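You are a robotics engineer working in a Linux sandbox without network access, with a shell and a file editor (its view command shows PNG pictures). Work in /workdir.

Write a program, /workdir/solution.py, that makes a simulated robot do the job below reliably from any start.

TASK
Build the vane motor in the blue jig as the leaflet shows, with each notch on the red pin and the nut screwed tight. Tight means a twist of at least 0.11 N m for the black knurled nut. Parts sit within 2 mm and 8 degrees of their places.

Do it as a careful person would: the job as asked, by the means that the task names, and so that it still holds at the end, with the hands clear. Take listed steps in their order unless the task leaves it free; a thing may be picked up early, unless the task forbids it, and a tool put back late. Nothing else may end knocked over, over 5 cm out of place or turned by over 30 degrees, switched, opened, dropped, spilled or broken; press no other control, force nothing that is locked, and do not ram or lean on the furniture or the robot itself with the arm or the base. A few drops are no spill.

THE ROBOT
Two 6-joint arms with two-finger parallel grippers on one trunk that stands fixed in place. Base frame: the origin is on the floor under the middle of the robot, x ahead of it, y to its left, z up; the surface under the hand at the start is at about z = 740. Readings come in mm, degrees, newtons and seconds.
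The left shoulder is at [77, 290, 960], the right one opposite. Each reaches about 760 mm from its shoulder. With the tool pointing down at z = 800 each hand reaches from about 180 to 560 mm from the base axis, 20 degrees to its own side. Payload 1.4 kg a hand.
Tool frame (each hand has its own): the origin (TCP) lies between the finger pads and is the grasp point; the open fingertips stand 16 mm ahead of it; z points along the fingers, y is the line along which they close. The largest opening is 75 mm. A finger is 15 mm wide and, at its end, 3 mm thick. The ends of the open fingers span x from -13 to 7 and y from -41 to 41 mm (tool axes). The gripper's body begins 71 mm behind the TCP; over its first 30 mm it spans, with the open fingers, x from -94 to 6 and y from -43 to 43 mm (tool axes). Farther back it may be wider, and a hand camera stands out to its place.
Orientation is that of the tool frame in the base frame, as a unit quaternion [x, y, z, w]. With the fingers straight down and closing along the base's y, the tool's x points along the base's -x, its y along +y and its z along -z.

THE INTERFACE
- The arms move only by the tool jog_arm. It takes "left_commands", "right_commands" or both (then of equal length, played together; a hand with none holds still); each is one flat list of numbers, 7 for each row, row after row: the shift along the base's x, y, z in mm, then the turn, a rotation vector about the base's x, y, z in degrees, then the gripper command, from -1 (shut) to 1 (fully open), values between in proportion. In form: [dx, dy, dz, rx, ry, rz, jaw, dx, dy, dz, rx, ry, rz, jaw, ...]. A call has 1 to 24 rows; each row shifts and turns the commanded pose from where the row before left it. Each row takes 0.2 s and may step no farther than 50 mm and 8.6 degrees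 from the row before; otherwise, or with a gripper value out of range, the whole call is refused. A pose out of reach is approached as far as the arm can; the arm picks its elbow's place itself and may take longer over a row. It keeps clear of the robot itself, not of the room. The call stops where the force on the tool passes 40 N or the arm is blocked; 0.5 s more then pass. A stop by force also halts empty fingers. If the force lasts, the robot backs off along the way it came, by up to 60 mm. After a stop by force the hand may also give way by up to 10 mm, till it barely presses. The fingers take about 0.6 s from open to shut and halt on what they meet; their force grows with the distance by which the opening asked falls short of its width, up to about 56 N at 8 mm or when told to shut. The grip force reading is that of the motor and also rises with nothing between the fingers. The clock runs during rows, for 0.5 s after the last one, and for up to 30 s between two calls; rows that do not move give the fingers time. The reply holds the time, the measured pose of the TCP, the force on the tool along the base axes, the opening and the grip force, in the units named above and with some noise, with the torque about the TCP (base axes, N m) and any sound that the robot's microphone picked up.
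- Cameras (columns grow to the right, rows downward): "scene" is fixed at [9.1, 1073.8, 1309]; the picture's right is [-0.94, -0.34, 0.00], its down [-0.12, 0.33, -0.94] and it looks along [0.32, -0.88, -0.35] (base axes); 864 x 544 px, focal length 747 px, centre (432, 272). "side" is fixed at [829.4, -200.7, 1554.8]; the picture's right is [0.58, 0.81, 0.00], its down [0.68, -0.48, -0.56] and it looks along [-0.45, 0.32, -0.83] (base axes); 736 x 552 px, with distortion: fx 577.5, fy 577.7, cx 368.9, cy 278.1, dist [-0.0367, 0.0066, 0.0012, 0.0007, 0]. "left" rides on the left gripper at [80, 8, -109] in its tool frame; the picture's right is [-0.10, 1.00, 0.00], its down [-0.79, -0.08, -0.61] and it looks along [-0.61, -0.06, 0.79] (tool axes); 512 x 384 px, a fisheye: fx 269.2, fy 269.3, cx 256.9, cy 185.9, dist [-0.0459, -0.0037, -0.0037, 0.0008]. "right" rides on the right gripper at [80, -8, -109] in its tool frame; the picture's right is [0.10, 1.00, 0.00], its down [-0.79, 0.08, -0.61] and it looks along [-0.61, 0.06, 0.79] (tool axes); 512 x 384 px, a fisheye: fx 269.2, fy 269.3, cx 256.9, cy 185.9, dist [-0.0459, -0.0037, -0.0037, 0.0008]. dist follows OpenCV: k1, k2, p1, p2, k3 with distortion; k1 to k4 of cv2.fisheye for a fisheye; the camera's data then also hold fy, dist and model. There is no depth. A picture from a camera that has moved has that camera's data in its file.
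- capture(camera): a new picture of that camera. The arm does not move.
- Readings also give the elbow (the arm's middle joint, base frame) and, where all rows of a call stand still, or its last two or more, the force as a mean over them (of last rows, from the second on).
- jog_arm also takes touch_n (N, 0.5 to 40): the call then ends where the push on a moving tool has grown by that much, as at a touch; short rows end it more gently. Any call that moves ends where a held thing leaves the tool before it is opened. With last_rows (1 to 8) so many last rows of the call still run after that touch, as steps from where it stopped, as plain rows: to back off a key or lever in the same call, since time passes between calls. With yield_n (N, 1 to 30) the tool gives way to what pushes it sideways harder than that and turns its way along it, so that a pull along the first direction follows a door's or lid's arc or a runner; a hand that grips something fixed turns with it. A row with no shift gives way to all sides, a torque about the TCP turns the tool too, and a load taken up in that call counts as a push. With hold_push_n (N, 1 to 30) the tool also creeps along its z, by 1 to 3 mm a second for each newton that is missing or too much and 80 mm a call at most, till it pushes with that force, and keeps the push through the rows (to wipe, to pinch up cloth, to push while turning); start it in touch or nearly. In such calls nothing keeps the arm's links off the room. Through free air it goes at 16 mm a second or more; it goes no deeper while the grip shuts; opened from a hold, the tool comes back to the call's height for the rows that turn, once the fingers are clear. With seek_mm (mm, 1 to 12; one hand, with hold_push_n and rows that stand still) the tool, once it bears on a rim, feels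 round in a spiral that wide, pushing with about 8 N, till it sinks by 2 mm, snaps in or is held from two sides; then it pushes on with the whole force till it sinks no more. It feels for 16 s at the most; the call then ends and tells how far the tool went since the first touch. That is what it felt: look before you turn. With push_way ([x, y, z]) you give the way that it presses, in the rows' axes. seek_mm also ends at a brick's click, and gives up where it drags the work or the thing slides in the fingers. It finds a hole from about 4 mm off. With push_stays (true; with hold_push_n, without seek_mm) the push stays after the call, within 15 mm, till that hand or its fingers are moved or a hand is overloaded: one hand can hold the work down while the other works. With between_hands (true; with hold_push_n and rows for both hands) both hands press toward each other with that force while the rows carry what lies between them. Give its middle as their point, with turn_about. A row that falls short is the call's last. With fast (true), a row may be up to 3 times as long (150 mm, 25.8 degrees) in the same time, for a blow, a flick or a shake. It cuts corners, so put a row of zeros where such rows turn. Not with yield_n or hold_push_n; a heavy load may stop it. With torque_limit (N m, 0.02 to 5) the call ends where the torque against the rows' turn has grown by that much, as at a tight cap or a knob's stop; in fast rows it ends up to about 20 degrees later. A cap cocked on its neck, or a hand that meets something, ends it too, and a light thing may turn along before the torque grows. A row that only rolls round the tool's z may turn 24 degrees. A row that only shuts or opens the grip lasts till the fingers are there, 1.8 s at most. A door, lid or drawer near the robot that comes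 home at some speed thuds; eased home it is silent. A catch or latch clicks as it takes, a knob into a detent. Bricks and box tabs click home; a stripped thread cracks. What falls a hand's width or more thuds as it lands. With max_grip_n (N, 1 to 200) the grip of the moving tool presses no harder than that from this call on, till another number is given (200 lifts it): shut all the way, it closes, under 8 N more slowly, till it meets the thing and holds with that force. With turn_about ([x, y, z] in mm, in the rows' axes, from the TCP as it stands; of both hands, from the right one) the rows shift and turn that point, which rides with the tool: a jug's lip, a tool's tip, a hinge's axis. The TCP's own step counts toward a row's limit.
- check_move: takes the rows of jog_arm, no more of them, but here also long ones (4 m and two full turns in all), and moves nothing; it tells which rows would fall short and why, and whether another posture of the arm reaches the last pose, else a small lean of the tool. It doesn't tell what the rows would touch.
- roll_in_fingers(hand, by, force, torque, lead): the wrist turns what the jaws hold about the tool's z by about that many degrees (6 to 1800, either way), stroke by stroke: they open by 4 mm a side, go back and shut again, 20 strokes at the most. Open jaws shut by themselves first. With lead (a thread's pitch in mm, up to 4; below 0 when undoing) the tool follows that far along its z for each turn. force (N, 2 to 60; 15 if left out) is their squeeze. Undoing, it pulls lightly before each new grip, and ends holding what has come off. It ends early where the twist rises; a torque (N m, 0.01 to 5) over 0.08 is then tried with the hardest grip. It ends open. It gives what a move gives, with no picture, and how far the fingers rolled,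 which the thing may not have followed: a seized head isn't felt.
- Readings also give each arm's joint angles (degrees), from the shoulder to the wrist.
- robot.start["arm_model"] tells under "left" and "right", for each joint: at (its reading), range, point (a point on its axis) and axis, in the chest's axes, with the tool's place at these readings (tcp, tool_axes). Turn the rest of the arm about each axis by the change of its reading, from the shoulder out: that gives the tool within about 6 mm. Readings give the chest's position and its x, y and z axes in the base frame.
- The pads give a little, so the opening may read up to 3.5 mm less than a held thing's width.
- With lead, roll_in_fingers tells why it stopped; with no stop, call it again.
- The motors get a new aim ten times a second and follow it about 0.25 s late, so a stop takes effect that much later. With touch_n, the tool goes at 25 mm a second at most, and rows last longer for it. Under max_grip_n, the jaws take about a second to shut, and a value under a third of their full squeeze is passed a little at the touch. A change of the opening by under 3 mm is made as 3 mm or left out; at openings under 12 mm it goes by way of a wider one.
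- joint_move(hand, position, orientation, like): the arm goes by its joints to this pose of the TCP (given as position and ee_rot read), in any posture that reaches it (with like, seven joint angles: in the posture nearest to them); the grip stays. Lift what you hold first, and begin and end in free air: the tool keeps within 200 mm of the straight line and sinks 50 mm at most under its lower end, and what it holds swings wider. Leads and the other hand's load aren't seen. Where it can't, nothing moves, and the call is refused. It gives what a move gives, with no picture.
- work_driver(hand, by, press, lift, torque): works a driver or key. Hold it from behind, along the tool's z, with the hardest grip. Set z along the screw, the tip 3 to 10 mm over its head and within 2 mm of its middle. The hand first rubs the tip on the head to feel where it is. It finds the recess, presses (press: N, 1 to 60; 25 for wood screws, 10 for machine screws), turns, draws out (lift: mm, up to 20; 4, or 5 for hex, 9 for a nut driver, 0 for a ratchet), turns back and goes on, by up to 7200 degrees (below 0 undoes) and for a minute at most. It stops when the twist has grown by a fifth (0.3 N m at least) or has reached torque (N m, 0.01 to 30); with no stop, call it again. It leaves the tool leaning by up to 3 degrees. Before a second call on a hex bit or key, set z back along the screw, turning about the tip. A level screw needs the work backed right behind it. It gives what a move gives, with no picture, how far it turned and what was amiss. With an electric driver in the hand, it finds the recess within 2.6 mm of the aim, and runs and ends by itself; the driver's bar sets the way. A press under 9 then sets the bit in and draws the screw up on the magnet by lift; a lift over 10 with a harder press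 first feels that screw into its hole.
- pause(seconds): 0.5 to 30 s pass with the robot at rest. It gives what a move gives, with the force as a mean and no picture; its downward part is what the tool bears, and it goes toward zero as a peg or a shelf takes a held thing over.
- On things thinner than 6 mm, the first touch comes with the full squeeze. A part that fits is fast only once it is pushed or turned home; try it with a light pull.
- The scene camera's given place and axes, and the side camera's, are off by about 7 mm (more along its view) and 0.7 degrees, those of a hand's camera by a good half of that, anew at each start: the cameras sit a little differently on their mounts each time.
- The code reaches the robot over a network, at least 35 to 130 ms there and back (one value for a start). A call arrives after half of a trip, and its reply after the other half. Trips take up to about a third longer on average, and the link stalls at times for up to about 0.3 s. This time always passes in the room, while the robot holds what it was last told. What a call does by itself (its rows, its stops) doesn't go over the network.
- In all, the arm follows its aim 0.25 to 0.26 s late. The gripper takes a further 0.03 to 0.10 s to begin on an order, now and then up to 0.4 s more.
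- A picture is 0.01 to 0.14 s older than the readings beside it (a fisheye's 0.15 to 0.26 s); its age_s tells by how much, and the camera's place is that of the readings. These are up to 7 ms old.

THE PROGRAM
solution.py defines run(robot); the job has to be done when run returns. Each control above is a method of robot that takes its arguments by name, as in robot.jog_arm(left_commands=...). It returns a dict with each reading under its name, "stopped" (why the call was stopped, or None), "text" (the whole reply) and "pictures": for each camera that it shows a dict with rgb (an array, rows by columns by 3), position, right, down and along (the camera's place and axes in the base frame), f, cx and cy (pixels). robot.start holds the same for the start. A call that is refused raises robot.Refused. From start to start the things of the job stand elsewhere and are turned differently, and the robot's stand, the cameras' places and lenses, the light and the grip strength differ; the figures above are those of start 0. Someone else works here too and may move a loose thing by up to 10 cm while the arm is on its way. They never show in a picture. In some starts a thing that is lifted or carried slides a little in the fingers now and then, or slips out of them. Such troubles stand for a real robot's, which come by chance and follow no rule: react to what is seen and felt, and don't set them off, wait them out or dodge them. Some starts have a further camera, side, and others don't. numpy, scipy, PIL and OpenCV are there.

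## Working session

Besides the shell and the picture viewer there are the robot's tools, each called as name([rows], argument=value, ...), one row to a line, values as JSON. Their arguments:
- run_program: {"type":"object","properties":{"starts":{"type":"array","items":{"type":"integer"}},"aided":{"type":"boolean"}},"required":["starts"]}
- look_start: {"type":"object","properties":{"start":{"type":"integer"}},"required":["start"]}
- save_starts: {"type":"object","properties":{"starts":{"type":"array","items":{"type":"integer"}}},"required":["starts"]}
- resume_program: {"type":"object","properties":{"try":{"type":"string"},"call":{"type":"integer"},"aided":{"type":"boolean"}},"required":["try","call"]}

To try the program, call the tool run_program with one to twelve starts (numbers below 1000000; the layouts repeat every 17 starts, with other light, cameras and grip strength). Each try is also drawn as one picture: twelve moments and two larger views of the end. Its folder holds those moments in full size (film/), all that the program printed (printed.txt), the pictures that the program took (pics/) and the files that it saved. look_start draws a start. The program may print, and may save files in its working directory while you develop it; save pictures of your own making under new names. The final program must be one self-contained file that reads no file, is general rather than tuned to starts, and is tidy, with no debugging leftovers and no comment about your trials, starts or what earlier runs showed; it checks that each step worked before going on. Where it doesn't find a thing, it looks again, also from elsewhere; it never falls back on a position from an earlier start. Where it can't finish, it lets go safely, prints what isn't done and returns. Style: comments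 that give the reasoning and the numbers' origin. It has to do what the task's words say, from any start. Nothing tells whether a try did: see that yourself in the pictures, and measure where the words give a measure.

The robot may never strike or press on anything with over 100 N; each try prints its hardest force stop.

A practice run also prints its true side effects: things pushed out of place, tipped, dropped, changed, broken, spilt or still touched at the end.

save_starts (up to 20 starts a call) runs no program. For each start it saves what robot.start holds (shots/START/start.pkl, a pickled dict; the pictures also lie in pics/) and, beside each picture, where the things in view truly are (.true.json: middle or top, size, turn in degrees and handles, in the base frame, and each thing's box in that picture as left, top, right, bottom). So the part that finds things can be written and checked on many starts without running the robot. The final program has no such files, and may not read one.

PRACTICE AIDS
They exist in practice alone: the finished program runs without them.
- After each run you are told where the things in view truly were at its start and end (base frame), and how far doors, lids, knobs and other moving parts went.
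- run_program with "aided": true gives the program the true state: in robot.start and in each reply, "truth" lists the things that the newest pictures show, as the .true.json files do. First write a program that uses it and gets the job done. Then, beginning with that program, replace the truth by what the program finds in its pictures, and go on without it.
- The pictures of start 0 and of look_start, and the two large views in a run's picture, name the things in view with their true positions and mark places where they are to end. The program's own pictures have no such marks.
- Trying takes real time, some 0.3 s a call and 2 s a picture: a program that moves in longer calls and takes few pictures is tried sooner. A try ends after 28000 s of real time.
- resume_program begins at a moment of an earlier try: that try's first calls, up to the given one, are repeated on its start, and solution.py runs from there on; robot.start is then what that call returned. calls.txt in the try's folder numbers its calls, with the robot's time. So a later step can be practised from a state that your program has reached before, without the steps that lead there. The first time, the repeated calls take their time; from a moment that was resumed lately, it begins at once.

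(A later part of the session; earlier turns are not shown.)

```bash
cd /workdir && cat src/g_job.py
```

```text
# ---------------------------------------------------------------- taking a thing and seating it

def report(twist):  # DEBUG
    return (twist * [1, 1, 1, 57.3, 57.3, 57.3]).round(1)  # DEBUG


SIGHT = rotation([0, -np.arctan2(80, 125), 0])  # tool axes, turned so that z runs from the camera to the fingertips


class Hole:
    """Where round the believed place the way in may lie, given the spots that were tried in vain."""

    SPOTS = np.stack(np.meshgrid(*[np.arange(-3, 3.1, 0.25)] * 2), -1).reshape(-1, 2)

    def __init__(self, play):
        self.play, self.chance = play, np.exp(-0.5 * (self.SPOTS ** 2).sum(1))

    def missed(self, spot):
        self.chance *= 1 - 0.6 * np.exp(-0.5 * (((self.SPOTS - spot) / self.play) ** 2).sum(1))

    def likeliest(self):
        return self.SPOTS[self.chance.argmax()]


class Hand:
    """One arm's dealings with one thing."""

    def __init__(self, bench, way):
        self.bench, self.way, self.arm, self.thing = bench, way, way.arm, way.thing
        self.shape, self.part = way.grips.shape, way.grips.part
        self.held = self.gripped = inverse(way.hold)  # the thing in the tool frame: now, and at the grip
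        self.jig = bench.calibration.jig  # as this hand's newest picture shows it
        self.seat, self.touched = way.seat, False
        self.place = inverse(self.jig) @ way.seat.frame

    def holding(self):
        """The pads give, so the opening reads up to 3.5 mm under the width."""
        return self.arm.jaw == -1 and max(1.5, self.part.width - 4.5) < self.arm.opening < self.part.width + 2

    def hover(self):
        """Looks down on the thing from the safe height."""
        self.bench.call(self.arm)
        self.arm.set_jaw(self.part.span)
        frame = self.thing.frame
        self.arm.travel(raised(frame @ self.way.hold, max(30, SAFE - frame[2, 3] - self.part.tips)))
        if not self.bench.check_round(self.thing, self.arm.look()):
            self.thing.balked.append(heading(self.arm.tool()))
            raise Lost(f'the {self.shape.name} is not where it was')

    def feel_bench(self):
        """Finds a small thing's distance: it lies where the line of sight meets the bench that the tips touch."""
        arm = self.arm
        if arm.touch_down(raised(self.thing.frame @ self.way.hold, -self.part.tips)):
            picture = arm.look()
            level = min(carry(picture.tool, picture.fingers.corners(side))[:, 2].min() for side in (1, -1))
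            sight = self.thing.frame[:3, 3] - picture.camera[:3, 3]
            guess = pose(sight * (level - self.thing.frame[2, 3]) / sight[2]) @ self.thing.frame
            fit = best_fit(self.shape, search(self.shape, guess, picture, 4, 0.8) + [guess], picture,
                           spread([3, 3, 0.1], 0.3), blockers=self.bench.things(self.thing))
            print('   felt', fit.count, round(fit.support, 2), report(gap(self.thing.frame, fit.frame)), 'level', round(level, 1), arm.reply[arm.hand + '_ft_force'])  # DEBUG
            if fit.support > 0.5:
                self.bench.update(self.thing, fit.frame)

    def close_in(self):
        """Brings the open fingers round the thing, until they stand well for the grip.

        The fingers centre the thing between them, and the picture tells where it sits along
        them. But a thin part needs the right height, and a vane needs the right corner.
        """
        arm, part, goal = self.arm, self.part, self.thing.frame @ self.way.hold
        thin = part.top - part.tips < 8
        allowed = np.array([1.2, 2.5, 3.0] if self.shape is VANE else [2.0, 2.5, 1.2 if thin else 2.5])
        for attempt in range(7):
            miss = gap(goal, arm.tool())
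            along = miss[:3] @ upright(0, 0, 0, heading(arm.tool()))[:3, :3] + 1.5 * UP * (self.shape is VANE)
            print('   at', along.round(1), report(miss)[3:])  # DEBUG
            if (np.abs(along) < allowed * (1 + attempt / 5)).all():
                return
            if attempt > 0 and along[2] > 6:
                break
            if np.abs(along[:2]).max() < 4 and abs(along[2]) < allowed[2]:
                arm.peck(goal, TIPS.mean(0), 0, False)
            else:
                arm.drop_in(goal)
        self.thing.balked.append(heading(goal))
        raise Trouble(f'the fingers do not get round the {self.shape.name}')

    def take(self):
        arm, part, hold = self.arm, self.part, self.way.hold
        arm.span = part.span
        arm.set_jaw(part.wide)
        arm.travel(raised(self.thing.frame @ hold, part.top - part.tips + 11))
        before, picture = self.thing.frame, arm.look()
        there = self.bench.check(self.thing, picture, 10)
        if self.thing.strayed and self.shape in (NUT, UPTURNED[NUT]):
            self.bench.check_nut(self.thing, picture)
        if self.thing.shape is not self.shape or abs(yaw_of(inverse(before) @ self.thing.frame)) > 20:
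            raise Trouble(f'the {self.shape.name} is turned otherwise than it seemed from above')
        if not there:
            raise Lost(f'the {self.shape.name} is not where it was')
        if part.small and self.thing.frame[2, 3] < TABLE + 10:
            self.feel_bench()
            arm.drop_in(self.thing.frame @ hold)
        else:
            arm.line(self.thing.frame @ hold, 50)
        self.close_in()
        arm.grip(0)
        arm.play(max_grip_n=200)
        print('   gripped', arm.opening, arm.reply[arm.hand + '_finger_force'])  # DEBUG
        picture = arm.look()
        if not self.holding():
            self.thing.balked.append(heading(picture.tool))
            raise Lost(f'the fingers shut without the {self.shape.name}')
        if self.thing.slot is not None:
            self.bench.check(self.thing, picture, 4)
        self.gripped = inverse(picture.tool) @ self.thing.frame
        self.gripped[1, 3] = 0
        shifts = () if self.shape.on_side else (-3, -1.5, 1.5, 3)  # on its side, a thing fits too poorly to choose
        self.see_held(picture, [(pose(SIGHT[:, 0] * x), 0.05) for x in shifts], 0)
        if self.shape in PLATES:
            frame = picture.tool @ self.held
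            self.held = inverse(picture.tool) @ to_notch(frame, picture, frame)
        self.gripped = self.held
        self.thing.slot, self.thing.balked, arm.load, arm.span = None, [], part.weight, 75

    def see_held(self, picture, changes, strictness):
        """Measures how the thing sits in the fingers: as at the grip, or after one of the changes.

        The smaller the thing, the less one picture tells about its distance, so there each fit
        keeps to its guess. A change has to earn its handicap in support, and each millimetre
        by which a guess needs correcting counts against it by the strictness.
        """
        if not self.holding():
            raise Lost(f'the {self.shape.name} is not in the fingers')
        doubt, axes = spread([1.2, 0.5, self.part.width / 100], [1, 1.5, 1.5]), picture.tool[:3, :3] @ SIGHT
        self.held, least, samples = self.gripped, 0, 0
        for change, handicap in [(np.eye(4), 0), *changes] * (self.shape is not VANE):  # a vane hardly shows
            guess = picture.tool @ change @ self.gripped
            fit = Fit(self.shape, guess, [picture], doubt, axes)
            samples = samples or fit.count + 5  # a guess gains nothing by hiding the edges that speak against it
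            correction = abs(gap(guess, fit.frame)[:3] @ axes[:, 0])
            merit = min(fit.support, fit.found.sum() / samples) - handicap - strictness * correction
            if handicap == 0 or merit > least and fit.support > 0.5: print('   held', fit.count, round(fit.support, 2), report(gap(self.gripped, inverse(picture.tool) @ fit.frame)), 'total', report(gap(inverse(self.way.hold), inverse(picture.tool) @ fit.frame)), 'anew' * (handicap > 0), round(merit, 2))  # DEBUG
            if merit > least and fit.support > 0.5:
                self.held, least = inverse(picture.tool) @ fit.frame, merit
            if handicap == 0 and merit > 0.75:
                break
        LOG.notes.append(('held', len(LOG.log), self.shape.name, inverse(picture.camera) @ picture.tool @ self.held, inverse(picture.camera) @ picture.tool @ self.gripped))  # DEBUG

    def see_jig(self, picture, span=0):
        """Fits the jig, so that the arm's remaining errors drop out of the place of the seat."""
        blockers = self.bench.stack(self.jig) + [Thing(self.shape, picture.tool @ self.held)] * self.holding()
        guesses = [self.jig] + (search(JIG, self.jig, picture, span, 1.5) if span else [])
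        fit = best_fit(JIG, guesses, picture, spread(3, 0.7), blockers=blockers, reach=6)
        print('   jig', fit.count, round(fit.support, 2), report(gap(self.jig, fit.frame)), 'tilt', round(tilt_of(fit.frame), 2))  # DEBUG
        LOG.notes.append(('jig', len(LOG.log), 'jig', inverse(picture.camera) @ fit.frame))  # DEBUG
        if fit.support > 0.5:
            self.jig = fit.frame
        if self.shape is VANE:  # the rotor has some play in its socket
            rotor = self.bench.built[2]
            blockers = [thing for thing in blockers if thing.shape is not ROTOR]
            play = spread([0.7, 0.7, 0.3], [0.2, 0.2, 4])
            fit = Fit(ROTOR, self.jig @ rotor.frame, [picture], play, blockers=blockers)
            print('   rotor', fit.count, round(fit.support, 2), report(gap(self.jig @ rotor.frame, fit.frame)))  # DEBUG
            if fit.support > 0.6:
                frame = inverse(self.jig) @ fit.frame
                frame = upright(*np.clip(frame[:2, 3], -0.8, 0.8), rotor.frame[2, 3], yaw_of(frame))
                self.place, rotor.frame = frame @ inverse(rotor.frame) @ self.place, frame

    def see(self, span=0):
        """The thing may slide toward the fingertips, and once it has met something, swing between the pads."""
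        picture, middle = self.arm.look(), pose(TIPS.mean(0))
        slides = [(pose(UP * slide), 0.05) for slide in (2, 4, 6)]
        swings = [(moved(middle, np.radians([0, 0, 0, 0, swing, 0])) @ inverse(middle), 0.15)
                  for swing in (-20, -12, -6, 6, 12, 20) if self.touched]
        self.see_held(picture, slides + swings, 0.2)
        self.see_jig(picture, span)
        drift = self.way.hold @ self.held
        if tilt_of(drift) > 10 or (self.part.period and abs(yaw_of(drift)) > 15):
            raise Trouble(f'the {self.shape.name} sits askew in the fingers')

    def target(self, rise, spot=(0, 0)):
        """The tool's pose that holds the thing this far over its seat."""
        return self.jig @ raised(self.place, rise) @ pose((*spot, 0)) @ inverse(self.held)

    def miss(self):
        """How far the thing is from its seat, as a twist in the seat's axes."""
        return gap(np.eye(4), inverse(self.jig @ self.place) @ self.arm.tool() @ self.held)

    def approach(self):
        """Looks from well over the jig, and comes down to the gate; the aim is set right before anything is near."""
        arm, seat = self.arm, self.seat
        arm.travel(self.target(seat.clear + 16), self.part.tips)
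        self.see(8)
        arm.follow([arm.reaching(self.target(rise)) for rise in sorted({seat.gate + 5, seat.clear + 5})[::-1]], 60)
        self.see()

    def press(self, ledge):
        """Follows the thing down for as long as it sinks, and returns the height at which it stops."""
        while max(0.5, self.seat.aim + 2.5) < (rise := self.miss()[2]) < ledge - 1:
            ledge = rise
            self.arm.line(self.target(max(rise - 14, self.seat.aim)), 40, False)
            print('  lower', report(self.miss()), self.arm.reply[self.arm.hand + '_ft_force'])  # DEBUG
        return rise

    def insert(self):
        """Pecks at the gate until the thing goes in, and so on at every later ledge, until it is seated."""
        arm, seat = self.arm, self.seat
        self.approach()
        ledge, hole, blocked = seat.gate, Hole(seat.play), False
        for attempt in range(24):
            miss, spot = self.miss(), hole.likeliest()
            leaning = np.degrees(np.hypot(*miss[3:5])) > (3 if self.shape is VANE else 1.5) + attempt / 8
            askew = leaning or np.hypot(*(miss[:2] - spot)) > 3.5  # beyond what the wrist alone can put right
            print('  over', round(ledge, 1), report(miss), spot, 'askew' * int(askew), 'high' * int(miss[2] > seat.gate + 11))  # DEBUG
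            if miss[2] > seat.gate + 11:  # it has come down on the end of the thread
                self.approach()
                continue
            if askew:
                arm.drop_in(self.target(ledge + 4, spot))
            else:
                lift = blocked or miss[2] < ledge + 1.5
                arm.peck(self.target(ledge, spot), self.held[:3, 3], min(8, ledge - seat.aim), lift)
                self.touched = True
                print('  peck', report(self.miss()), arm.reply[arm.hand + '_ft_force'])  # DEBUG
                if (rise := self.press(ledge)) < ledge - 2.5:
                    ledge, hole = rise, Hole(seat.play)
            blocked = not askew
            self.see()
            # The fingers may be what stops it: a thing that stays a little high, but right
            # over its seat, is let go in the end, and the look afterward decides.
            miss = self.miss()
            if miss[2] < seat.loose + 1.5 * (attempt > 5 and np.hypot(*miss[:2]) < 0.8):
                return
            if blocked:
                hole.missed(miss[:2])
        raise Trouble(f'the {self.shape.name} does not go in')

    def set_down(self, seat):
        """Stands the thing on the bench, going down until it no longer follows."""
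        self.place = inverse(self.jig) @ seat.frame
        self.arm.travel(self.target(12), 35)  # of all things the rotor hangs lowest
        self.arm.touch_down(self.target(0))
        print('  set down', report(gap(self.jig @ self.place, self.arm.tool() @ self.held)), self.arm.reply[self.arm.hand + '_ft_force'], np.degrees(self.arm.joints).round())  # DEBUG
        self.let_go(self.part.wide)

    def put_aside(self):
        """Stands the thing at the free place that this grip reaches best."""
        grips, obstacles = self.way.grips, self.bench.obstacles(self.thing)
        tables = [(grips.taking(stop, obstacles)[self.way.grip[0]], stop) for stop in self.bench.stops(self.thing)]
        costs, stop = min(tables, key=lambda pair: pair[0].min())
        self.set_down(Seat(stop @ upright(0, 0, 0, (costs.argmin() - self.way.grip[1]) * grips.step)))

    def let_go(self, opening):
        """Opens the fingers and draws them straight up, clear of the thing."""
        arm = self.arm
        self.thing.frame = arm.tool() @ self.held
        self.bench.update(self.thing, self.thing.frame)
        arm.load = 0
        arm.grip(opening)
        arm.line(raised(arm.tool(), max(25, self.shape.high[2] - self.part.tips + 10)), 60)
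        arm.grip(75)
        arm.play()

    def lies_home(self, picture):
        """Whether a picture shows the part in its seat. If it shows it higher up, that place is kept."""
< truncated lines 267-277 >
...shape.name, inverse(picture.camera) @ fit.frame))  # DEBUG
        if fit.support < 0.5:
            return False
        if self.shape is NUT:  # the bearing has much its outline; only the nut is a third as bright as the plate
            top, plate = (picture.colours(carry(fit.frame, hoop(*circle)))[:, 0] for circle in ((9, 16), (24, -11)))
            if np.median(top) > 0.42 * np.percentile(plate, 75):
                return False
        self.bench.update(self.thing, fit.frame)
        if self.shape is ROTOR:  # its square has some play in the socket
            self.place = self.place @ upright(0, 0, 0, yaw_of(inverse(home) @ fit.frame))
        return gap(home, fit.frame)[2] < 2

    def verify(self):
        """Looks whether the part lies home, if need be from more sides; if so it counts as built in."""
        for view in [None, *self.bench.views_of(self.arm, self.jig @ self.place, 3)]:
            if view is not None:
                self.arm.travel(view)
            picture = self.arm.look()
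            self.see_jig(picture, 0 if view is None else 8)
            if self.lies_home(picture):
                self.bench.loose.remove(self.thing)
                self.bench.built.append(Thing(self.shape, upright(*self.place[:3, 3], yaw_of(self.place))))
                return
        raise Trouble(f'the {self.shape.name} does not lie home')


class Spanner(Hand):
    """Screws the nut down in strokes, as far round as an arm can go without letting go."""

    TRAVEL, PITCH = 8, 1.25  # from where the nut catches down to the bearing, and of the thread
    OPENING = 50
    # The robot's stop goes by the torque beyond its own friction, so 0.16 N m pass the 0.11 asked.
    # At this squeeze the pads slip near 0.27 N m, which keeps a late stop from harming the thread.
    TORQUE, SQUEEZE = 0.16, 40

    def __init__(self, bench):
        grips, frame = Grips(bench.arms, NUT), raised(bench.calibration.jig @ bench.built.pop().frame, -self.TRAVEL)
        grip, sweep = grips.longest_turn(frame, (0, self.TRAVEL), self.OPENING, bench.obstacles())
        super().__init__(bench, Way(Thing(NUT, frame), grips, grip, Seat(frame)))
        self.sweep, self.rise = min(sweep - YAW_STEP, 200), self.TRAVEL
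        self.idle = [0.1]  # torque readings of strokes that ran free: the wrist's own friction
        print('== spanner call', LOG.base + len(LOG.log), self.arm.hand, grips.kinds[grip[0]][1:], 'cost 0 sweep', self.sweep)  # DEBUG
        if self.sweep < 40:
            raise Trouble('no arm can turn the nut')

    def arc(self, end, rise):
        """Joint waypoints round the shaft, to this many degrees clockwise from the start of a stroke."""
        start = wrapped(-yaw_of(inverse(self.jig @ self.place) @ self.arm.tool() @ self.held) - 100) + 100
        return [self.arm.reaching(self.jig @ self.place @ upright(0, 0, rise, -angle) @ self.way.hold)
                for angle in np.linspace(start, end, int(abs(end - start) / 10) + 2)[1:]]

    def measure(self):
        """Finds how high the nut still stands, and brings the open fingers round it."""
        picture = self.arm.look()
        self.see_jig(picture, 6)
        seat = self.jig @ self.place
        guesses = [raised(seat, self.rise + change) for change in (0, -2, 2)]
        fit = best_fit(NUT, guesses, picture, spread([0.4, 0.4, 3], 0.3))
        if fit.support > 0.45:
            self.rise = np.clip(gap(seat, fit.frame)[2], 0, self.TRAVEL)
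        print('  nut', fit.count, round(fit.support, 2), round(gap(seat, fit.frame)[2], 1), 'hand', report(self.miss()), [(t['centre'][2], t['yaw']) for t in LOG.log[-1][2].get('truth', []) if 'nut' in t['name']])  # DEBUG
        for _ in range(3):
            if np.abs(self.miss()[:3] - UP * self.rise).max() > 2.5:
                self.arm.drop_in(self.target(self.rise))

    def stroke(self, degrees, speed):
        """Grips, turns, lets go and turns back; tells whether the nut resisted."""
        arm = self.arm
        arm.grip(0)
        arm.play(max_grip_n=self.SQUEEZE)
        if not self.holding():
            raise Trouble('the fingers shut without the nut')
        self.rise = max(0, self.rise - degrees / 360 * self.PITCH)
        stop = arm.follow(self.arc(degrees, self.rise - 1), speed, False, torque_limit=self.TORQUE)
        # The robot may miss a twist that rises within a row; then the reading at the end shows it.
        twist = arm.reply[arm.hand + '_ft_torque'][2]
        resisted = 'torque' in stop or 'left the tool' in stop or twist > np.median(self.idle) + self.TORQUE
        self.idle += [twist] * (not stop and not resisted)
        resisted &= self.holding()  # fingers that have slid off the top tell nothing
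        print('   stroke', degrees, report(self.miss()), arm.reply[arm.hand + '_ft_force'], twist, arm.opening, arm.reply[arm.hand + '_finger_force'], stop[:90] or None)  # DEBUG
        arm.grip(self.OPENING)
        arm.play()
        arm.follow(self.arc(0, self.rise))
        return resisted

    def tighten(self):
        """The nut is tight when it is seen down on the bearing and resists two strokes in a row.

        Pads that slip fast over the knurl may show little torque, so near the end every
        other stroke is a short, slow one.
        """
        self.bench.call(self.arm)
        self.arm.set_jaw(self.OPENING)
        self.arm.travel(self.target(self.rise + 10))
        self.see_jig(self.arm.look(), 8)
        self.arm.line(self.target(self.rise), 50)
        resisted, short = 0, False
        for _ in range(int(self.TRAVEL / self.PITCH * 360 / self.sweep) + 24):
            self.measure()
            if resisted > 1 and self.rise < 2:
                return
            if resisted > 3:
                raise Trouble(f'the nut jams {self.rise:.0f} mm over the bearing')
            short = resisted > 0 or (self.rise < 1.2 and not short)
            resisted = resisted + 1 if self.stroke(*((30, 20) if short else (self.sweep, 160))) else 0
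        raise Trouble('the nut does not get tight')


# ---------------------------------------------------------------- the job

def stacked(height, clear, gate, loose=1.5):
    """A seat on the jig's axis, from heights over the bench."""
    return Seat(upright(0, 0, height), clear - height, gate - height, loose)


# The leaflet's order. The posts end at 67, the rotor's body at 57.5, its shaft at 70.5, its thread
# at 84. The fingers cannot follow the upper bearing into its pocket, nor a vane into its slot:
# those are let go once they are guided, and slide the rest of the way.
STEPS = [(BEARING, stacked(21, 67, 24, 1.6)), (LOWER_PLATE, stacked(24, 67, 67)), (ROTOR, stacked(8, 34, 34)),
         (CYLINDER, stacked(34, 84, 67)), *[(VANE, Seat(None, 23.3, 23.3, 19.5, 17, (1.0, 0.5)))] * 4,
         (UPPER_PLATE, stacked(58, 84, 70.5)), (BEARING, stacked(63, 84, 70.5, 5)), (NUT, stacked(79, 84, 84, 2.5))]
PATIENCE, MOVES = 12, 45  # mishaps, and moves of parts, after which the job is given up


class Job:
    def __init__(self, robot):
        self.arms = [Arm(robot, hand) for hand in ('left', 'right')]
        self.bench = Bench(self.arms)
        self.hand, self.spanner, self.failures, self.moves = None, None, 0, 0

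    def seats(self, shape, seat):
        """The places that are still open for this shape."""
        jig = self.bench.calibration.jig
        if isinstance(shape, Fallen):  # it is first righted on the bench, and taken anew from there
            thing = next(thing for thing in self.bench.loose if thing.shape is shape)
            return [Seat(stop @ upright(0, 0, 0, yaw) @ shape.swung)
                    for stop in self.bench.stops(thing) for yaw in (0, 180)]
        if shape is not VANE:
            return [seat.at(jig @ seat.frame)]
        slots = [self.bench.built[2].frame @ upright(0, 0, 26.2, yaw) @ pose((14.7, 0, 0)) for yaw in range(0, 360, 90)]
        return [seat.at(jig @ slot) for slot in slots if all(apart(slot, part.frame) > 7 for part in self.bench.built)]

    def plan(self, shape, seat):
        """The next move: straight into the jig, or if that is too awkward, to a stop on the bench."""
        bench, grips, seats = self.bench, Grips(self.arms, shape), self.seats(shape, seat)
        things = [thing for thing in bench.loose if thing.shape is shape]
        things = [thing for thing in things if apart(thing.frame, bench.calibration.jig) < 45] or things
        taking = [grips.taking(thing.frame, bench.obstacles(thing), thing.balked) for thing in things]
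        putting = [grips.putting(seat, bench.obstacles(things[0])) for seat in seats]
        ways = [[grips.best_way(thing, seat, take, put, grips.turns()) for seat, put in zip(seats, putting)]
                for thing, take in zip(things, taking)]
        # The vanes are paired with the slots so that none is left with a slot that it cannot reach.
        count = min(len(things), len(seats))
        pairings = [list(zip(some, others)) for some in itertools.combinations(range(len(things)), count)
                    for others in itertools.permutations(range(len(seats)), count)]
        pairs = min(pairings, key=lambda pairs: sum(min(ways[t][s].cost, 20) for t, s in pairs))
        t, s = min(pairs, key=lambda pair: ways[pair[0]][pair[1]].cost)
        best = self.relay(ways[t][s], putting[s] if shape is VANE else np.min(putting, axis=0))
        if best.cost == np.inf and self.arms[0].bend > 15:
            for arm in self.arms:  # better a shaky arm than none
                arm.bend -= 7
            return self.plan(shape, seat)
        if best.cost == np.inf:
            raise Trouble(f'no arm can bring the {shape.name} to the jig')
        return best

    def relay(self, best, putting):
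        """The way to a stop on the bench that is better than this straight one, or else this one."""
        thing, grips, obstacles = best.thing, best.grips, self.bench.obstacles(best.thing)
        options = [grips, Grips(self.arms, FALLEN, ENDWISE)] if thing.shape is FALLEN else [grips]
        taking = [option.taking(thing.frame, obstacles, thing.balked) for option in options]
        if best.cost > min(table.min() for table in taking) + putting.min() + 3:
            for stop in self.bench.stops(thing):
                stopping = [option.taking(stop, obstacles) for option in options]
                onward = grips.onward(stopping[0], putting)
                ways = [option.by_way_of(thing, Seat(stop), take, put, onward)
                        for option, take, put in zip(options, taking, stopping)]
                best = min(best, *ways, key=lambda way: way.cost)
        return best

    def move(self, shape, seat):
        """Makes one move; the plan is made anew if the close look shows things otherwise."""
        self.moves += 1
        if self.moves > MOVES:
            raise Trouble(f'the {shape.name} is moved about in vain')
        for _ in range(3):
            shape = next(thing.shape for thing in self.bench.loose if thing.shape.name == shape.name)
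            way = self.plan(shape, seat)
            print('==', shape.name + ' off its foot' * isinstance(shape, Fallen), 'call', LOG.base + len(LOG.log), way.arm.hand, way.grips.kinds[way.grip[0]][1:], 'endwise' * (way.grips.part is ENDWISE), 'cost', round(way.cost, 1), 'at', way.thing.frame[:2, 3].round(), 'to', way.seat.frame[:3, 3].round(), 'yaws', [round(heading(f @ way.hold)) for f in (way.thing.frame, way.seat.frame)])  # DEBUG
            self.hand = hand = Hand(self.bench, way)
            hand.hover()
            costs = way.grips.taking(way.thing.frame, self.bench.obstacles(way.thing), way.thing.balked)
            if way.thing.shape is shape and costs[way.grip] < way.taking + 0.8:
                break
        hand.take()
        if way.seat.gate == 0:
            return hand.set_down(way.seat)
        checkpoint(self)  # DEBUG
        hand.insert()
        hand.let_go(hand.part.ajar)
        hand.verify()

    def tighten(self):
        self.hand = self.spanner
        self.hand.tighten()

    def free_hand(self):
        """Takes the working hand up, and stands what it still holds on the bench."""
        hand = self.hand
        hand.arm.span = 75
        if hand is self.spanner or not hand.holding():
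            if hand.arm.load:  # it has dropped, so it is to be sought under the hand
                hand.thing.frame = upright(*hand.arm.tool()[:2, 3], TABLE, yaw_of(hand.thing.frame))
            hand.arm.load = 0
            if hand.arm.jaw == -1:
                hand.arm.grip(hand.part.ajar)
            hand.arm.line(raised(hand.arm.tool(), 30), 60, False)
        else:
            hand.put_aside()

    def recover(self, trouble):
        """Puts things right for another try of the step that went wrong."""
        self.failures += 1
        if self.hand is None or self.failures > PATIENCE:
            raise trouble
        print(f'Trying again, because {trouble}.')
        print('!!', trouble)  # DEBUG
        try:
            self.free_hand()
        except Trouble as further:
            return self.recover(further)
        if isinstance(trouble, Lost) and self.hand is not self.spanner:
            self.bench.seek(self.hand.thing)

    def attempt(self, step, *arguments):
        """Tries one step and tells whether it worked."""
        checkpoint(self)  # DEBUG
        self.hand = None
        try:
            step(*arguments)
        except Trouble as trouble:
            self.recover(trouble)
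            return False
        return True

    def build(self):
        self.bench.survey()
        while len(self.bench.built) < len(STEPS):
            if self.spanner: break  # DEBUG
            self.attempt(self.move, *STEPS[len(self.bench.built)])
        if self.spanner: self.bench.built.append(Thing(NUT, raised(self.spanner.place, 8)))  # DEBUG
        self.spanner = Spanner(self.bench)
        while not self.attempt(self.tighten):
            pass
        self.hand = None

    def left_to_do(self):
        parts = [] if self.spanner else [shape.name for shape, _ in STEPS[len(self.bench.built):]]
        return ', '.join([f'fit the {name}' for name in parts] + ['tighten the nut'])

    def withdraw(self):
        """Stands down whatever is still held, and takes both hands away from the work."""
        if self.hand is not None:
            self.free_hand()
        for arm in self.arms:
            self.bench.park(arm)


def run(robot):
    job = Job(robot) if not RESUME else resumed(robot)
    try:
        job.build()
    except (Trouble, ValueError) as trouble:  # the latter if a fit or a plan has nothing to go on
        if not isinstance(trouble, Trouble): __import__('traceback').print_exc()  # DEBUG
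        print(f'Not done: {job.left_to_do()}. Stopped because {trouble}.')
    try:
        job.withdraw()
    except Trouble as trouble:
        print(f'Not done: take the hands away. Stopped because {trouble}.')
```

```bash
cd /workdir && cat src/f_survey.py
```

```text
# ---------------------------------------------------------------- what lies where

# Poses from which the left hand sees its half of the bench: x, y, z, yaw and lean.
# They keep clear of a leaflet that stands as near as 500 mm. The right hand's are mirrored.
OVERVIEWS = ((250, 180, 950, 0, 0), (370, 160, 940, -10, 5), (450, 140, 930, -15, 15), (400, 60, 930, -35, 15))
FURTHER_VIEWS = ((300, 280, 900, 40, 0), (400, 250, 900, 30, 15), (380, -20, 900, -50, 30), (300, 40, 900, -60, 0))
PARKED = (250, 330, 950, 0, 0)
LOOSE = (HOLDER, LOWER_PLATE, UPPER_PLATE, BEARING, BEARING, CYLINDER, ROTOR, NUT)


def own_pose(arm, x, y, z, yaw, lean):
    return pose((x, y * arm.side, z), tool_axes(yaw * arm.side, lean))


def best_views(thing, pictures, blockers):
    """The three pictures that show most of a thing from nearest by."""
    def merit(picture):
        points = carry(thing.frame, thing.shape.points[::10])
        shown = (picture.shows(points) & picture.in_view(points, blockers)).mean()
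        return shown ** 2 / np.linalg.norm(picture.camera[:3, 3] - thing.frame[:3, 3]) ** 2
    return sorted(pictures, key=merit)[::-1][:3]


def locate(shape, guess, picture, span, yaws=(0,), blockers=()):
    """Fits a thing that stands on the bench within span of the guess, turned by about one of the yaws."""
    def fits(guesses):
        return [Fit(shape, frame, [picture], ON_BENCH, blockers=blockers) for frame in guesses]

    step = max(1.2, np.linalg.norm(picture.camera[:3, 3] - guess[:3, 3]) / 130)
    # A notch is too small to be sought before the rim is found; the cylinder's bore is off-centre, though.
    fit = max(fits(search(shape, guess, picture, span, step, yaws[::15] if shape is CYLINDER else yaws)[:3]),
              key=lambda fit: fit.support)
    if shape.name == 'holder':  # its long edges hold a fit even where the ends have caught wrongly
        return max(fits(fit.frame @ pose((x, 0, 0)) for x in (0, -3.5, 3.5)), key=lambda fit: fit.support)
    if shape is CYLINDER and len(yaws) > 1:
        return max(fits(search(shape, fit.frame, picture, 2, 1, yaws, 400)[:5]),
                   key=lambda fit: fit.support + 0.15 * fit.support_of(NOTCH))
    if shape.on_side and shape is not PROPPED:  # where nothing tells which way round it lies, the guess stands
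        def sign(fit):
            return 5 * streaks(fit.frame, picture) if shape is FALLEN else fit.support + fit.support_of(BOSS)
        for f in fits(fit.frame @ upright(0, 0, 0, yaw) for yaw in (0, 180) if span in (10, 16)): print('   ends', round(yaw_of(f.frame)), round(f.support, 2), round(sign(f), 2))  # DEBUG
        return max(fits(fit.frame @ upright(0, 0, 0, yaw) for yaw in (0, 180)),
                   key=lambda fit: sign(fit) + 0.08 * fit.frame[:3, 0] @ guess[:3, 0])
    if shape in PLATES:
        fit.frame = to_notch(fit.frame, picture, guess)
    return fit


def all_yaws(shape):
    """The turns to try for a thing whose yaw is not known; a plate's notch is sought by itself."""
    if shape is VANE or shape.on_side:
        return range(0, 360 if shape is PROPPED else 180, 10)
    return {HOLDER: range(0, 360, 5), CYLINDER: range(0, 360, 3), ROTOR: range(0, 90, 10)}.get(shape, (0,))


class Bench:
    """Keeps the jig, the parts in it, and the loose things."""

    def __init__(self, arms):
        self.arms, self.calibration = arms, Calibration(arms)
        self.loose, self.built = [], []
        self.holder = None
        self.corners = None  # of the stretch of bench that things have been seen on
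        self.edge = None     # the y at which the brown table begins

    def stack(self, jig):
        """The parts built in so far, for a pose of the jig."""
        return [Thing(part.shape, jig @ part.frame) for part in self.built]

    def things(self, but=None):
        jig = self.calibration.jig
        return [Thing(JIG, jig), *self.stack(jig), *(t for t in self.loose if t is not but)]

    def obstacles(self, but=None):
        """Points on all things, on the brown table, and on a wall that leans as the leaflet does."""
        (near, _, _), (far, _, _) = self.corners
        wall = [[far + 15 + 0.73 * z, y, TABLE + z] for z in range(0, 260, 10) for y in range(-300, 300, 15)]
        table = [[x, self.edge + y * y, TABLE + 20] for x in np.arange(near - 60, far + 60, 5) for y in range(12)]
        return np.concatenate([carry(t.frame, t.shape.seen_from(np.array([300, 0, 3000.0]))[0])
                               for t in self.things(but)] + [wall, table])

    def park(self, arm):
        if apart(arm.tool(), own_pose(arm, *PARKED)) > 40:
            arm.travel(own_pose(arm, *PARKED))

    def call(self, arm):
        """Makes room for one arm to work."""
        self.park(self.arms[arm is self.arms[0]])

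    def tour(self, arm, views):
        """Takes a picture from each of these poses."""
        self.call(arm)
        arm.set_jaw(75)
        pictures = []
        for view in views:
            try:
                arm.travel(view)
                pictures.append(arm.look())
            except Trouble as trouble:
                print(f'A view is left out: {trouble}.')
        return pictures

    def calibrate(self, arm, views):
        """Takes pictures of the bench, and then of the jig from many sides; returns them all."""
        calibration, pictures = self.calibration, self.tour(arm, [own_pose(arm, *view) for view in views])[::-1]
        for picture in pictures:
            calibration.see_fingers(picture)
        for picture in pictures:
            if calibration.jig is None:
                calibration.jig = calibration.find_jig(picture)
        if calibration.jig is None:
            return pictures
        for picture in pictures:
            calibration.see_jig(picture)
        for view in self.views_of(arm, raised(calibration.jig, 20), 4):
            for picture in self.tour(arm, [view]):
                pictures.append(picture)
                calibration.see_jig(picture)
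        return pictures

    def views_of(self, arm, target, count):
        """Poses at a safe height that show the target beside the fingertips, from far-apart sides."""
        views = []
        for yaw in range(-135, 136, 15):
            for lean in (0, 15, 30):
                axes = tool_axes(yaw, lean)
                eye, sight = axes @ arm.mount[:3, 3], axes @ [-0.37, 0, 0.93]
                distance = (SAFE + 30 + eye[2] - target[2, 3]) / -sight[2]
                view = pose(target[:3, 3] - distance * sight - eye, axes)
                unhindered = view[0, 3] > BEAM_X and arm.hidden(view, Thing(BEARING, target)) == 0
                if unhindered and arm.joints_for(view)[1] > 6:
                    views.append((yaw, lean, view))
        chosen = views[:1]
        while len(chosen) < min(count, len(views)):
            chosen.append(max(views, key=lambda v: min(np.hypot(v[0] - c[0], 2 * (v[1] - c[1])) for c in chosen)))
        return [view for *_, view in sorted(chosen, key=lambda v: v[0])]

    def spot(self, sought, pictures, weak, lost=None):
        """The thing of this shape that the pictures show best and that is not known yet.

        A thing in plain view has a merit over 0.7, a chance likeness seldom over 0.5.
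        So a weak match is only for when no more pictures are to come.
        """
        least, best = 0.15 if weak else 0.55, None
        others = [thing for thing in self.things(lost) if thing.slot is None]
        # The rotor stands on a foot of 8 mm and topples at a touch; the others have to drop for that.
        for shape in (shape for shape in LOOKS if shape.name == sought.name and (lost or sought in (shape, ROTOR))):
            for score, place in candidates(shape, pictures, 3, others):
                merit, frame = self.judge(shape, score, place, pictures, others)
                if merit > least:
                    least, best = merit, Thing(shape, upright(*frame[:2, 3], TABLE, yaw_of(frame)))
            if least > 0.75:
                break
        return best

    @staticmethod
    def judge(shape, score, place, pictures, others):
        """The merit and the fitted pose of a place that has this score for looking like the shape."""
        views = best_views(Thing(shape, place), pictures, others)
        long = shape is HOLDER or shape.on_side  # a map shows the middle of these only roughly
        fits = [locate(shape, place, view, min(shape.radius / 2, 35) if long else 6, all_yaws(shape), others)
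                for view in views[:2]]
        supports = [fit.support for fit in fits]
        merit = score + np.mean(supports) - 0.5
        if shape is BEARING:  # from afar its rings blur into one another, but nothing else has their colours
            merit = score + max(score, *supports) - 0.5
        elif long:  # one view may fit by chance, or the wrong way round, so the same pose has to fit three
            supports = [np.mean([locate(shape, fit.frame, view, 6, (0,), others).support for view in views])
                        for fit in fits]
            merit = 3 * (max(supports) - 0.42)
            if shape is HOLDER:  # its support is over 0.9, but the leaflet's lines lend it up to 0.7
                merit = score + 3 * (max(supports) - 0.85)
        print('   ', 'fallen' * int(shape.on_side), shape.name, place[:2, 3], round(score, 2), [(round(float(f.support), 2), round(yaw_of(f.frame))) for f in fits], np.round(supports, 2) if long else '', round(merit, 2))  # DEBUG
        best = fits[np.argmax(supports)]
        return merit, best.frame if best.support > 0.6 else place

    def pocket(self, plate, pictures):
        """How much the brightness varies across the rim of a bearing pocket: over 0.25, on a plain face under 0.11."""
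        others, changes = self.things(plate), [0]
        for picture in best_views(plate, pictures, others):
            frame = Fit(LOWER_PLATE, plate.frame, [picture], ON_BENCH, blockers=others).frame
            rings = [carry(frame, hoop(radius, 10)) for radius in range(11, 19)]
            seen = np.all([picture.shows(points) & picture.in_view(points, others) for points in rings], axis=0)
            changes += list(np.ptp(np.log([picture.colours(points).mean(1) + 10 for points in rings]), axis=0)[seen])
        return np.mean(changes)

    def survey(self):
        """Calibrates both arms and finds every loose thing, if need be with a second round of pictures."""
        if self.holder: return  # DEBUG
        pictures = []
        for views in (OVERVIEWS, FURTHER_VIEWS):
            pictures += [picture for arm in self.arms for picture in self.calibrate(arm, views)]
            missing = self.take_stock(pictures, views is FURTHER_VIEWS)
            if missing is None:
                return
        raise Trouble(f'the {missing.name} is not in sight')

    def take_stock(self, pictures, last):
        """Notes where everything lies; returns the first shape that is not found."""
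        print('  jig views', [self.calibration.views_of_jig(arm) for arm in self.arms])  # DEBUG
        if min(self.calibration.views_of_jig(arm) for arm in self.arms) < 3:
            return JIG
        for picture in pictures:
            picture.locate()
        self.loose, missing = [], list(LOOSE)
        for weak in (False, last):  # a half-hidden thing may show only when its neighbours are known
            for shape in list(missing):
                if thing := self.spot(shape, pictures, weak):
                    self.loose.append(thing)
                    missing.remove(shape)
        if missing:
            return missing[0]
        plates = [thing for thing in self.loose if thing.shape in PLATES]
        print('   pockets', [round(self.pocket(plate, pictures), 2) for plate in plates])  # DEBUG
        for plate, shape in zip(sorted(plates, key=lambda plate: self.pocket(plate, pictures)), PLATES):
            plate.shape = shape
        self.corners = np.tile(self.calibration.jig[:3, 3], (2, 1))
        self.widen(self.things())
        self.edge = self.brown_table(pictures)
        self.holder = next(thing for thing in self.loose if thing.shape is HOLDER)
        self.loose += [Thing(VANE, None, slot) for slot in VANE_SLOTS]
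        self.update(self.holder, self.holder.frame)
        return None

    def widen(self, things):
        points = np.concatenate([self.corners, *(carry(thing.frame, thing.shape.points) for thing in things)])
        self.corners = np.array([points.min(0), points.max(0)])

    def brown_table(self, pictures):
        """A table 20 mm higher adjoins the bench on the left. Unless seen, it counts as touching the parts."""
        depth = (GRID[:, 0, 0] > self.corners[0, 0]) & (GRID[:, 0, 0] < self.corners[1, 0])
        brown = seen = 0
        for view in (Map(picture, 0) for picture in pictures):
            brown = brown + ((view.warm > 0.2) * view.weight)[depth].sum(0)
            seen = seen + view.weight[depth].sum(0)
        line = GRID[0, :, 1]
        return min(line[(brown > 0.7 * seen) & (line > self.corners[1, 1] - 20)], default=self.corners[1, 1])

    def update(self, thing, frame):
        """Stands a thing upright at a fitted pose, by the least turn that its symmetry allows."""
        if isinstance(thing.shape, Fallen) and tilt_of(frame) > 22:
            spin = upright(0, 0, 0, np.degrees(np.arctan2(frame[2, 1], frame[2, 0])))  # a swing leaves x on top
            thing.shape, frame = thing.shape.better, frame @ spin @ thing.shape.righted
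        period = 360 if thing is self.holder else PARTS[thing.shape].period
        turn = wrapped(yaw_of(frame) - yaw_of(thing.frame), period) if period else 0
        thing.frame = upright(*frame[:3, 3], yaw_of(thing.frame) + turn)
        for vane in self.loose:
            if vane.slot is not None:
                vane.frame = self.holder.frame @ upright(vane.slot, 0, 4, 90)

    def check(self, thing, picture, span, turned=False):
        """Fits a thing again near its known place, and tells whether it is there."""
        may_lean = thing.strayed and thing.shape.standing in PLATES and not thing.shape.on_side
        if may_lean:
            self.check_plate(thing, picture)
        if thing is self.holder or thing.slot is not None:
            # The holder's long edges fix a vane far better than its own short ones do.
            vanes = [vane for vane in self.loose if vane.slot is not None]
            shape = Shape('holder', *HOLDER.prisms, *(Prism((4, 10), 4, 27, (vane.slot, 0)) for vane in vanes))
            others = [other for other in self.things(self.holder) if other not in vanes]
            thing, fit = self.holder, locate(shape, self.holder.frame, picture, span,
                                             (-6, -3, 0, 3, 6) if turned else (0,), others)
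        else:
            fit = locate(thing.shape, thing.frame, picture, span,
                         all_yaws(thing.shape) if turned else (0,), self.things(thing))
        print('   check', thing.shape.name, fit.count, round(fit.support, 2), report(gap(thing.frame, fit.frame)), 'z', round(fit.frame[2, 3], 1), 'notch', round(fit.support_of(NOTCH), 2))  # DEBUG
        there = fit.support > 0.55 and fit.count > max(20, thing.shape.radius)  # a glimpse does not fix a large thing
        if turned and thing.shape is CYLINDER:  # a faint notch is believed only where it was seen before
            as_before = abs(yaw_of(inverse(thing.frame) @ fit.frame)) < 10
            there &= fit.support > 0.65 and (fit.support_of(NOTCH) > 0.2 or as_before)
        if there and may_lean and tilt_of(fit.frame) > 4:
            thing.frame = fit.frame
        elif there:
            self.update(thing, fit.frame)
        return there

    def check_plate(self, plate, picture):
        """Finds which face of a plate is up, and whether one side of it rests on a neighbour."""
        others = self.things(plate)
        fit = locate(LOWER_PLATE, plate.frame, picture, 16, blockers=others)
        top = fit.frame @ pose(10 * UP)
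        sight = picture.camera[:3, 3] - top[:3, 3]  # along this a guess can rise and still match the picture
        guesses = [moved(top, tilt * np.r_[29 * sight / sight[2], axis]) @ pose(-10 * UP)
                   for tilt in (0.15, 0.33) for axis in hoop(1, 0, range(0, 360, 60))]
        leaning = best_fit(LOWER_PLATE, guesses, picture, spread([4, 4, 2.5], 5), blockers=others)
        print('   plate', round(fit.support, 2), round(tilt_of(fit.frame), 1), 'leaning', round(leaning.support, 2), round(tilt_of(leaning.frame), 1), leaning.frame[:3, 3].round(1))  # DEBUG
        fit = leaning if leaning.support > fit.support + 0.1 else fit
        if fit.support > 0.55:
            plate.frame, standing = fit.frame, plate.shape.standing
            print('   pocket', round(self.pocket(plate, [picture]), 2))  # DEBUG
            right = (self.pocket(plate, [picture]) > 0.17) == (standing is UPPER_PLATE)
            plate.shape = standing if right else UPTURNED[standing]

    def check_nut(self, nut, picture):
        """Finds which face is up. In a close look a boss on top gains 0.45 to 0.85 of support, chance under 0.2."""
        others = self.things(nut)
        plain, boss = (locate(shape, nut.frame, picture, 10, blockers=others) for shape in (NUT, UPTURNED[NUT]))
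        print('   boss', round(plain.support, 2), round(boss.support, 2), round(boss.support_of(BOSS), 2))  # DEBUG
        nut.shape = UPTURNED[NUT] if boss.support + boss.support_of(BOSS) - plain.support > 0.33 else NUT

    def check_round(self, thing, picture):
        """Like check, from higher up; the neighbours are fitted too, so that the fingers can avoid them."""
        for other in self.loose:
            near = apart(other.frame, thing.frame) < 70 + other.shape.radius
            if near and other is not thing and other.slot is None and (other is not self.holder or thing.slot is None):
                self.check(other, picture, 14)
        return self.check(thing, picture, 16, True)

    def seek(self, thing):
        """Looks for a thing that has been moved: first round its last place, then all over the bench."""
        thing = thing if thing.slot is None else self.holder
        arms = sorted(self.arms, key=lambda arm: -arm.side * thing.frame[1, 3])
        pictures = []
        for views, arm in itertools.product((None, OVERVIEWS, FURTHER_VIEWS), arms):
            poses = [own_pose(arm, *view) for view in views] if views else self.views_of(arm, thing.frame, 3)
            pictures += self.tour(arm, poses)
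            found = pictures and self.spot(thing.shape, pictures, views is FURTHER_VIEWS and arm is arms[1], thing)
            if found:
                thing.shape, thing.strayed = found.shape, True
                self.update(thing, found.frame)
                self.edge = max(self.edge, carry(thing.frame, thing.shape.points)[:, 1].max())
                return self.widen([thing])
        raise Trouble(f'the {thing.shape.name} is not in sight')

    def stops(self, thing):
        """Free places on the bench, well apart, where a thing can be set down for a while."""
        places = GRID[::8, ::8].reshape(-1, 3)
        places = places[((places > self.corners[0] + 10) & (places < self.corners[1] - 10))[:, :2].all(1)]
        places = places[(places[:, 0] > BEAM_X + 65) & (places[:, 1] < self.edge - thing.shape.radius - 20)]
        for other in self.things(thing):
            places = places[~other.shape.covers(carry(inverse(other.frame), places), min(thing.shape.radius + 20, 49))]
        # Both arms reach best about 350 mm ahead of the robot, midway between them.
        chosen = []
        for place in sorted(places, key=lambda place: np.hypot(place[0] - 350, place[1] / 2)):
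            if len(chosen) < 8 and all(np.linalg.norm(place - other) > 60 for other in chosen):
                chosen.append(place)
        return [upright(*place[:2], TABLE, yaw) for place in chosen
                for yaw in ((0, 45, 90, 135) if thing.shape is VANE or isinstance(thing.shape, Fallen) else (0,))]
```

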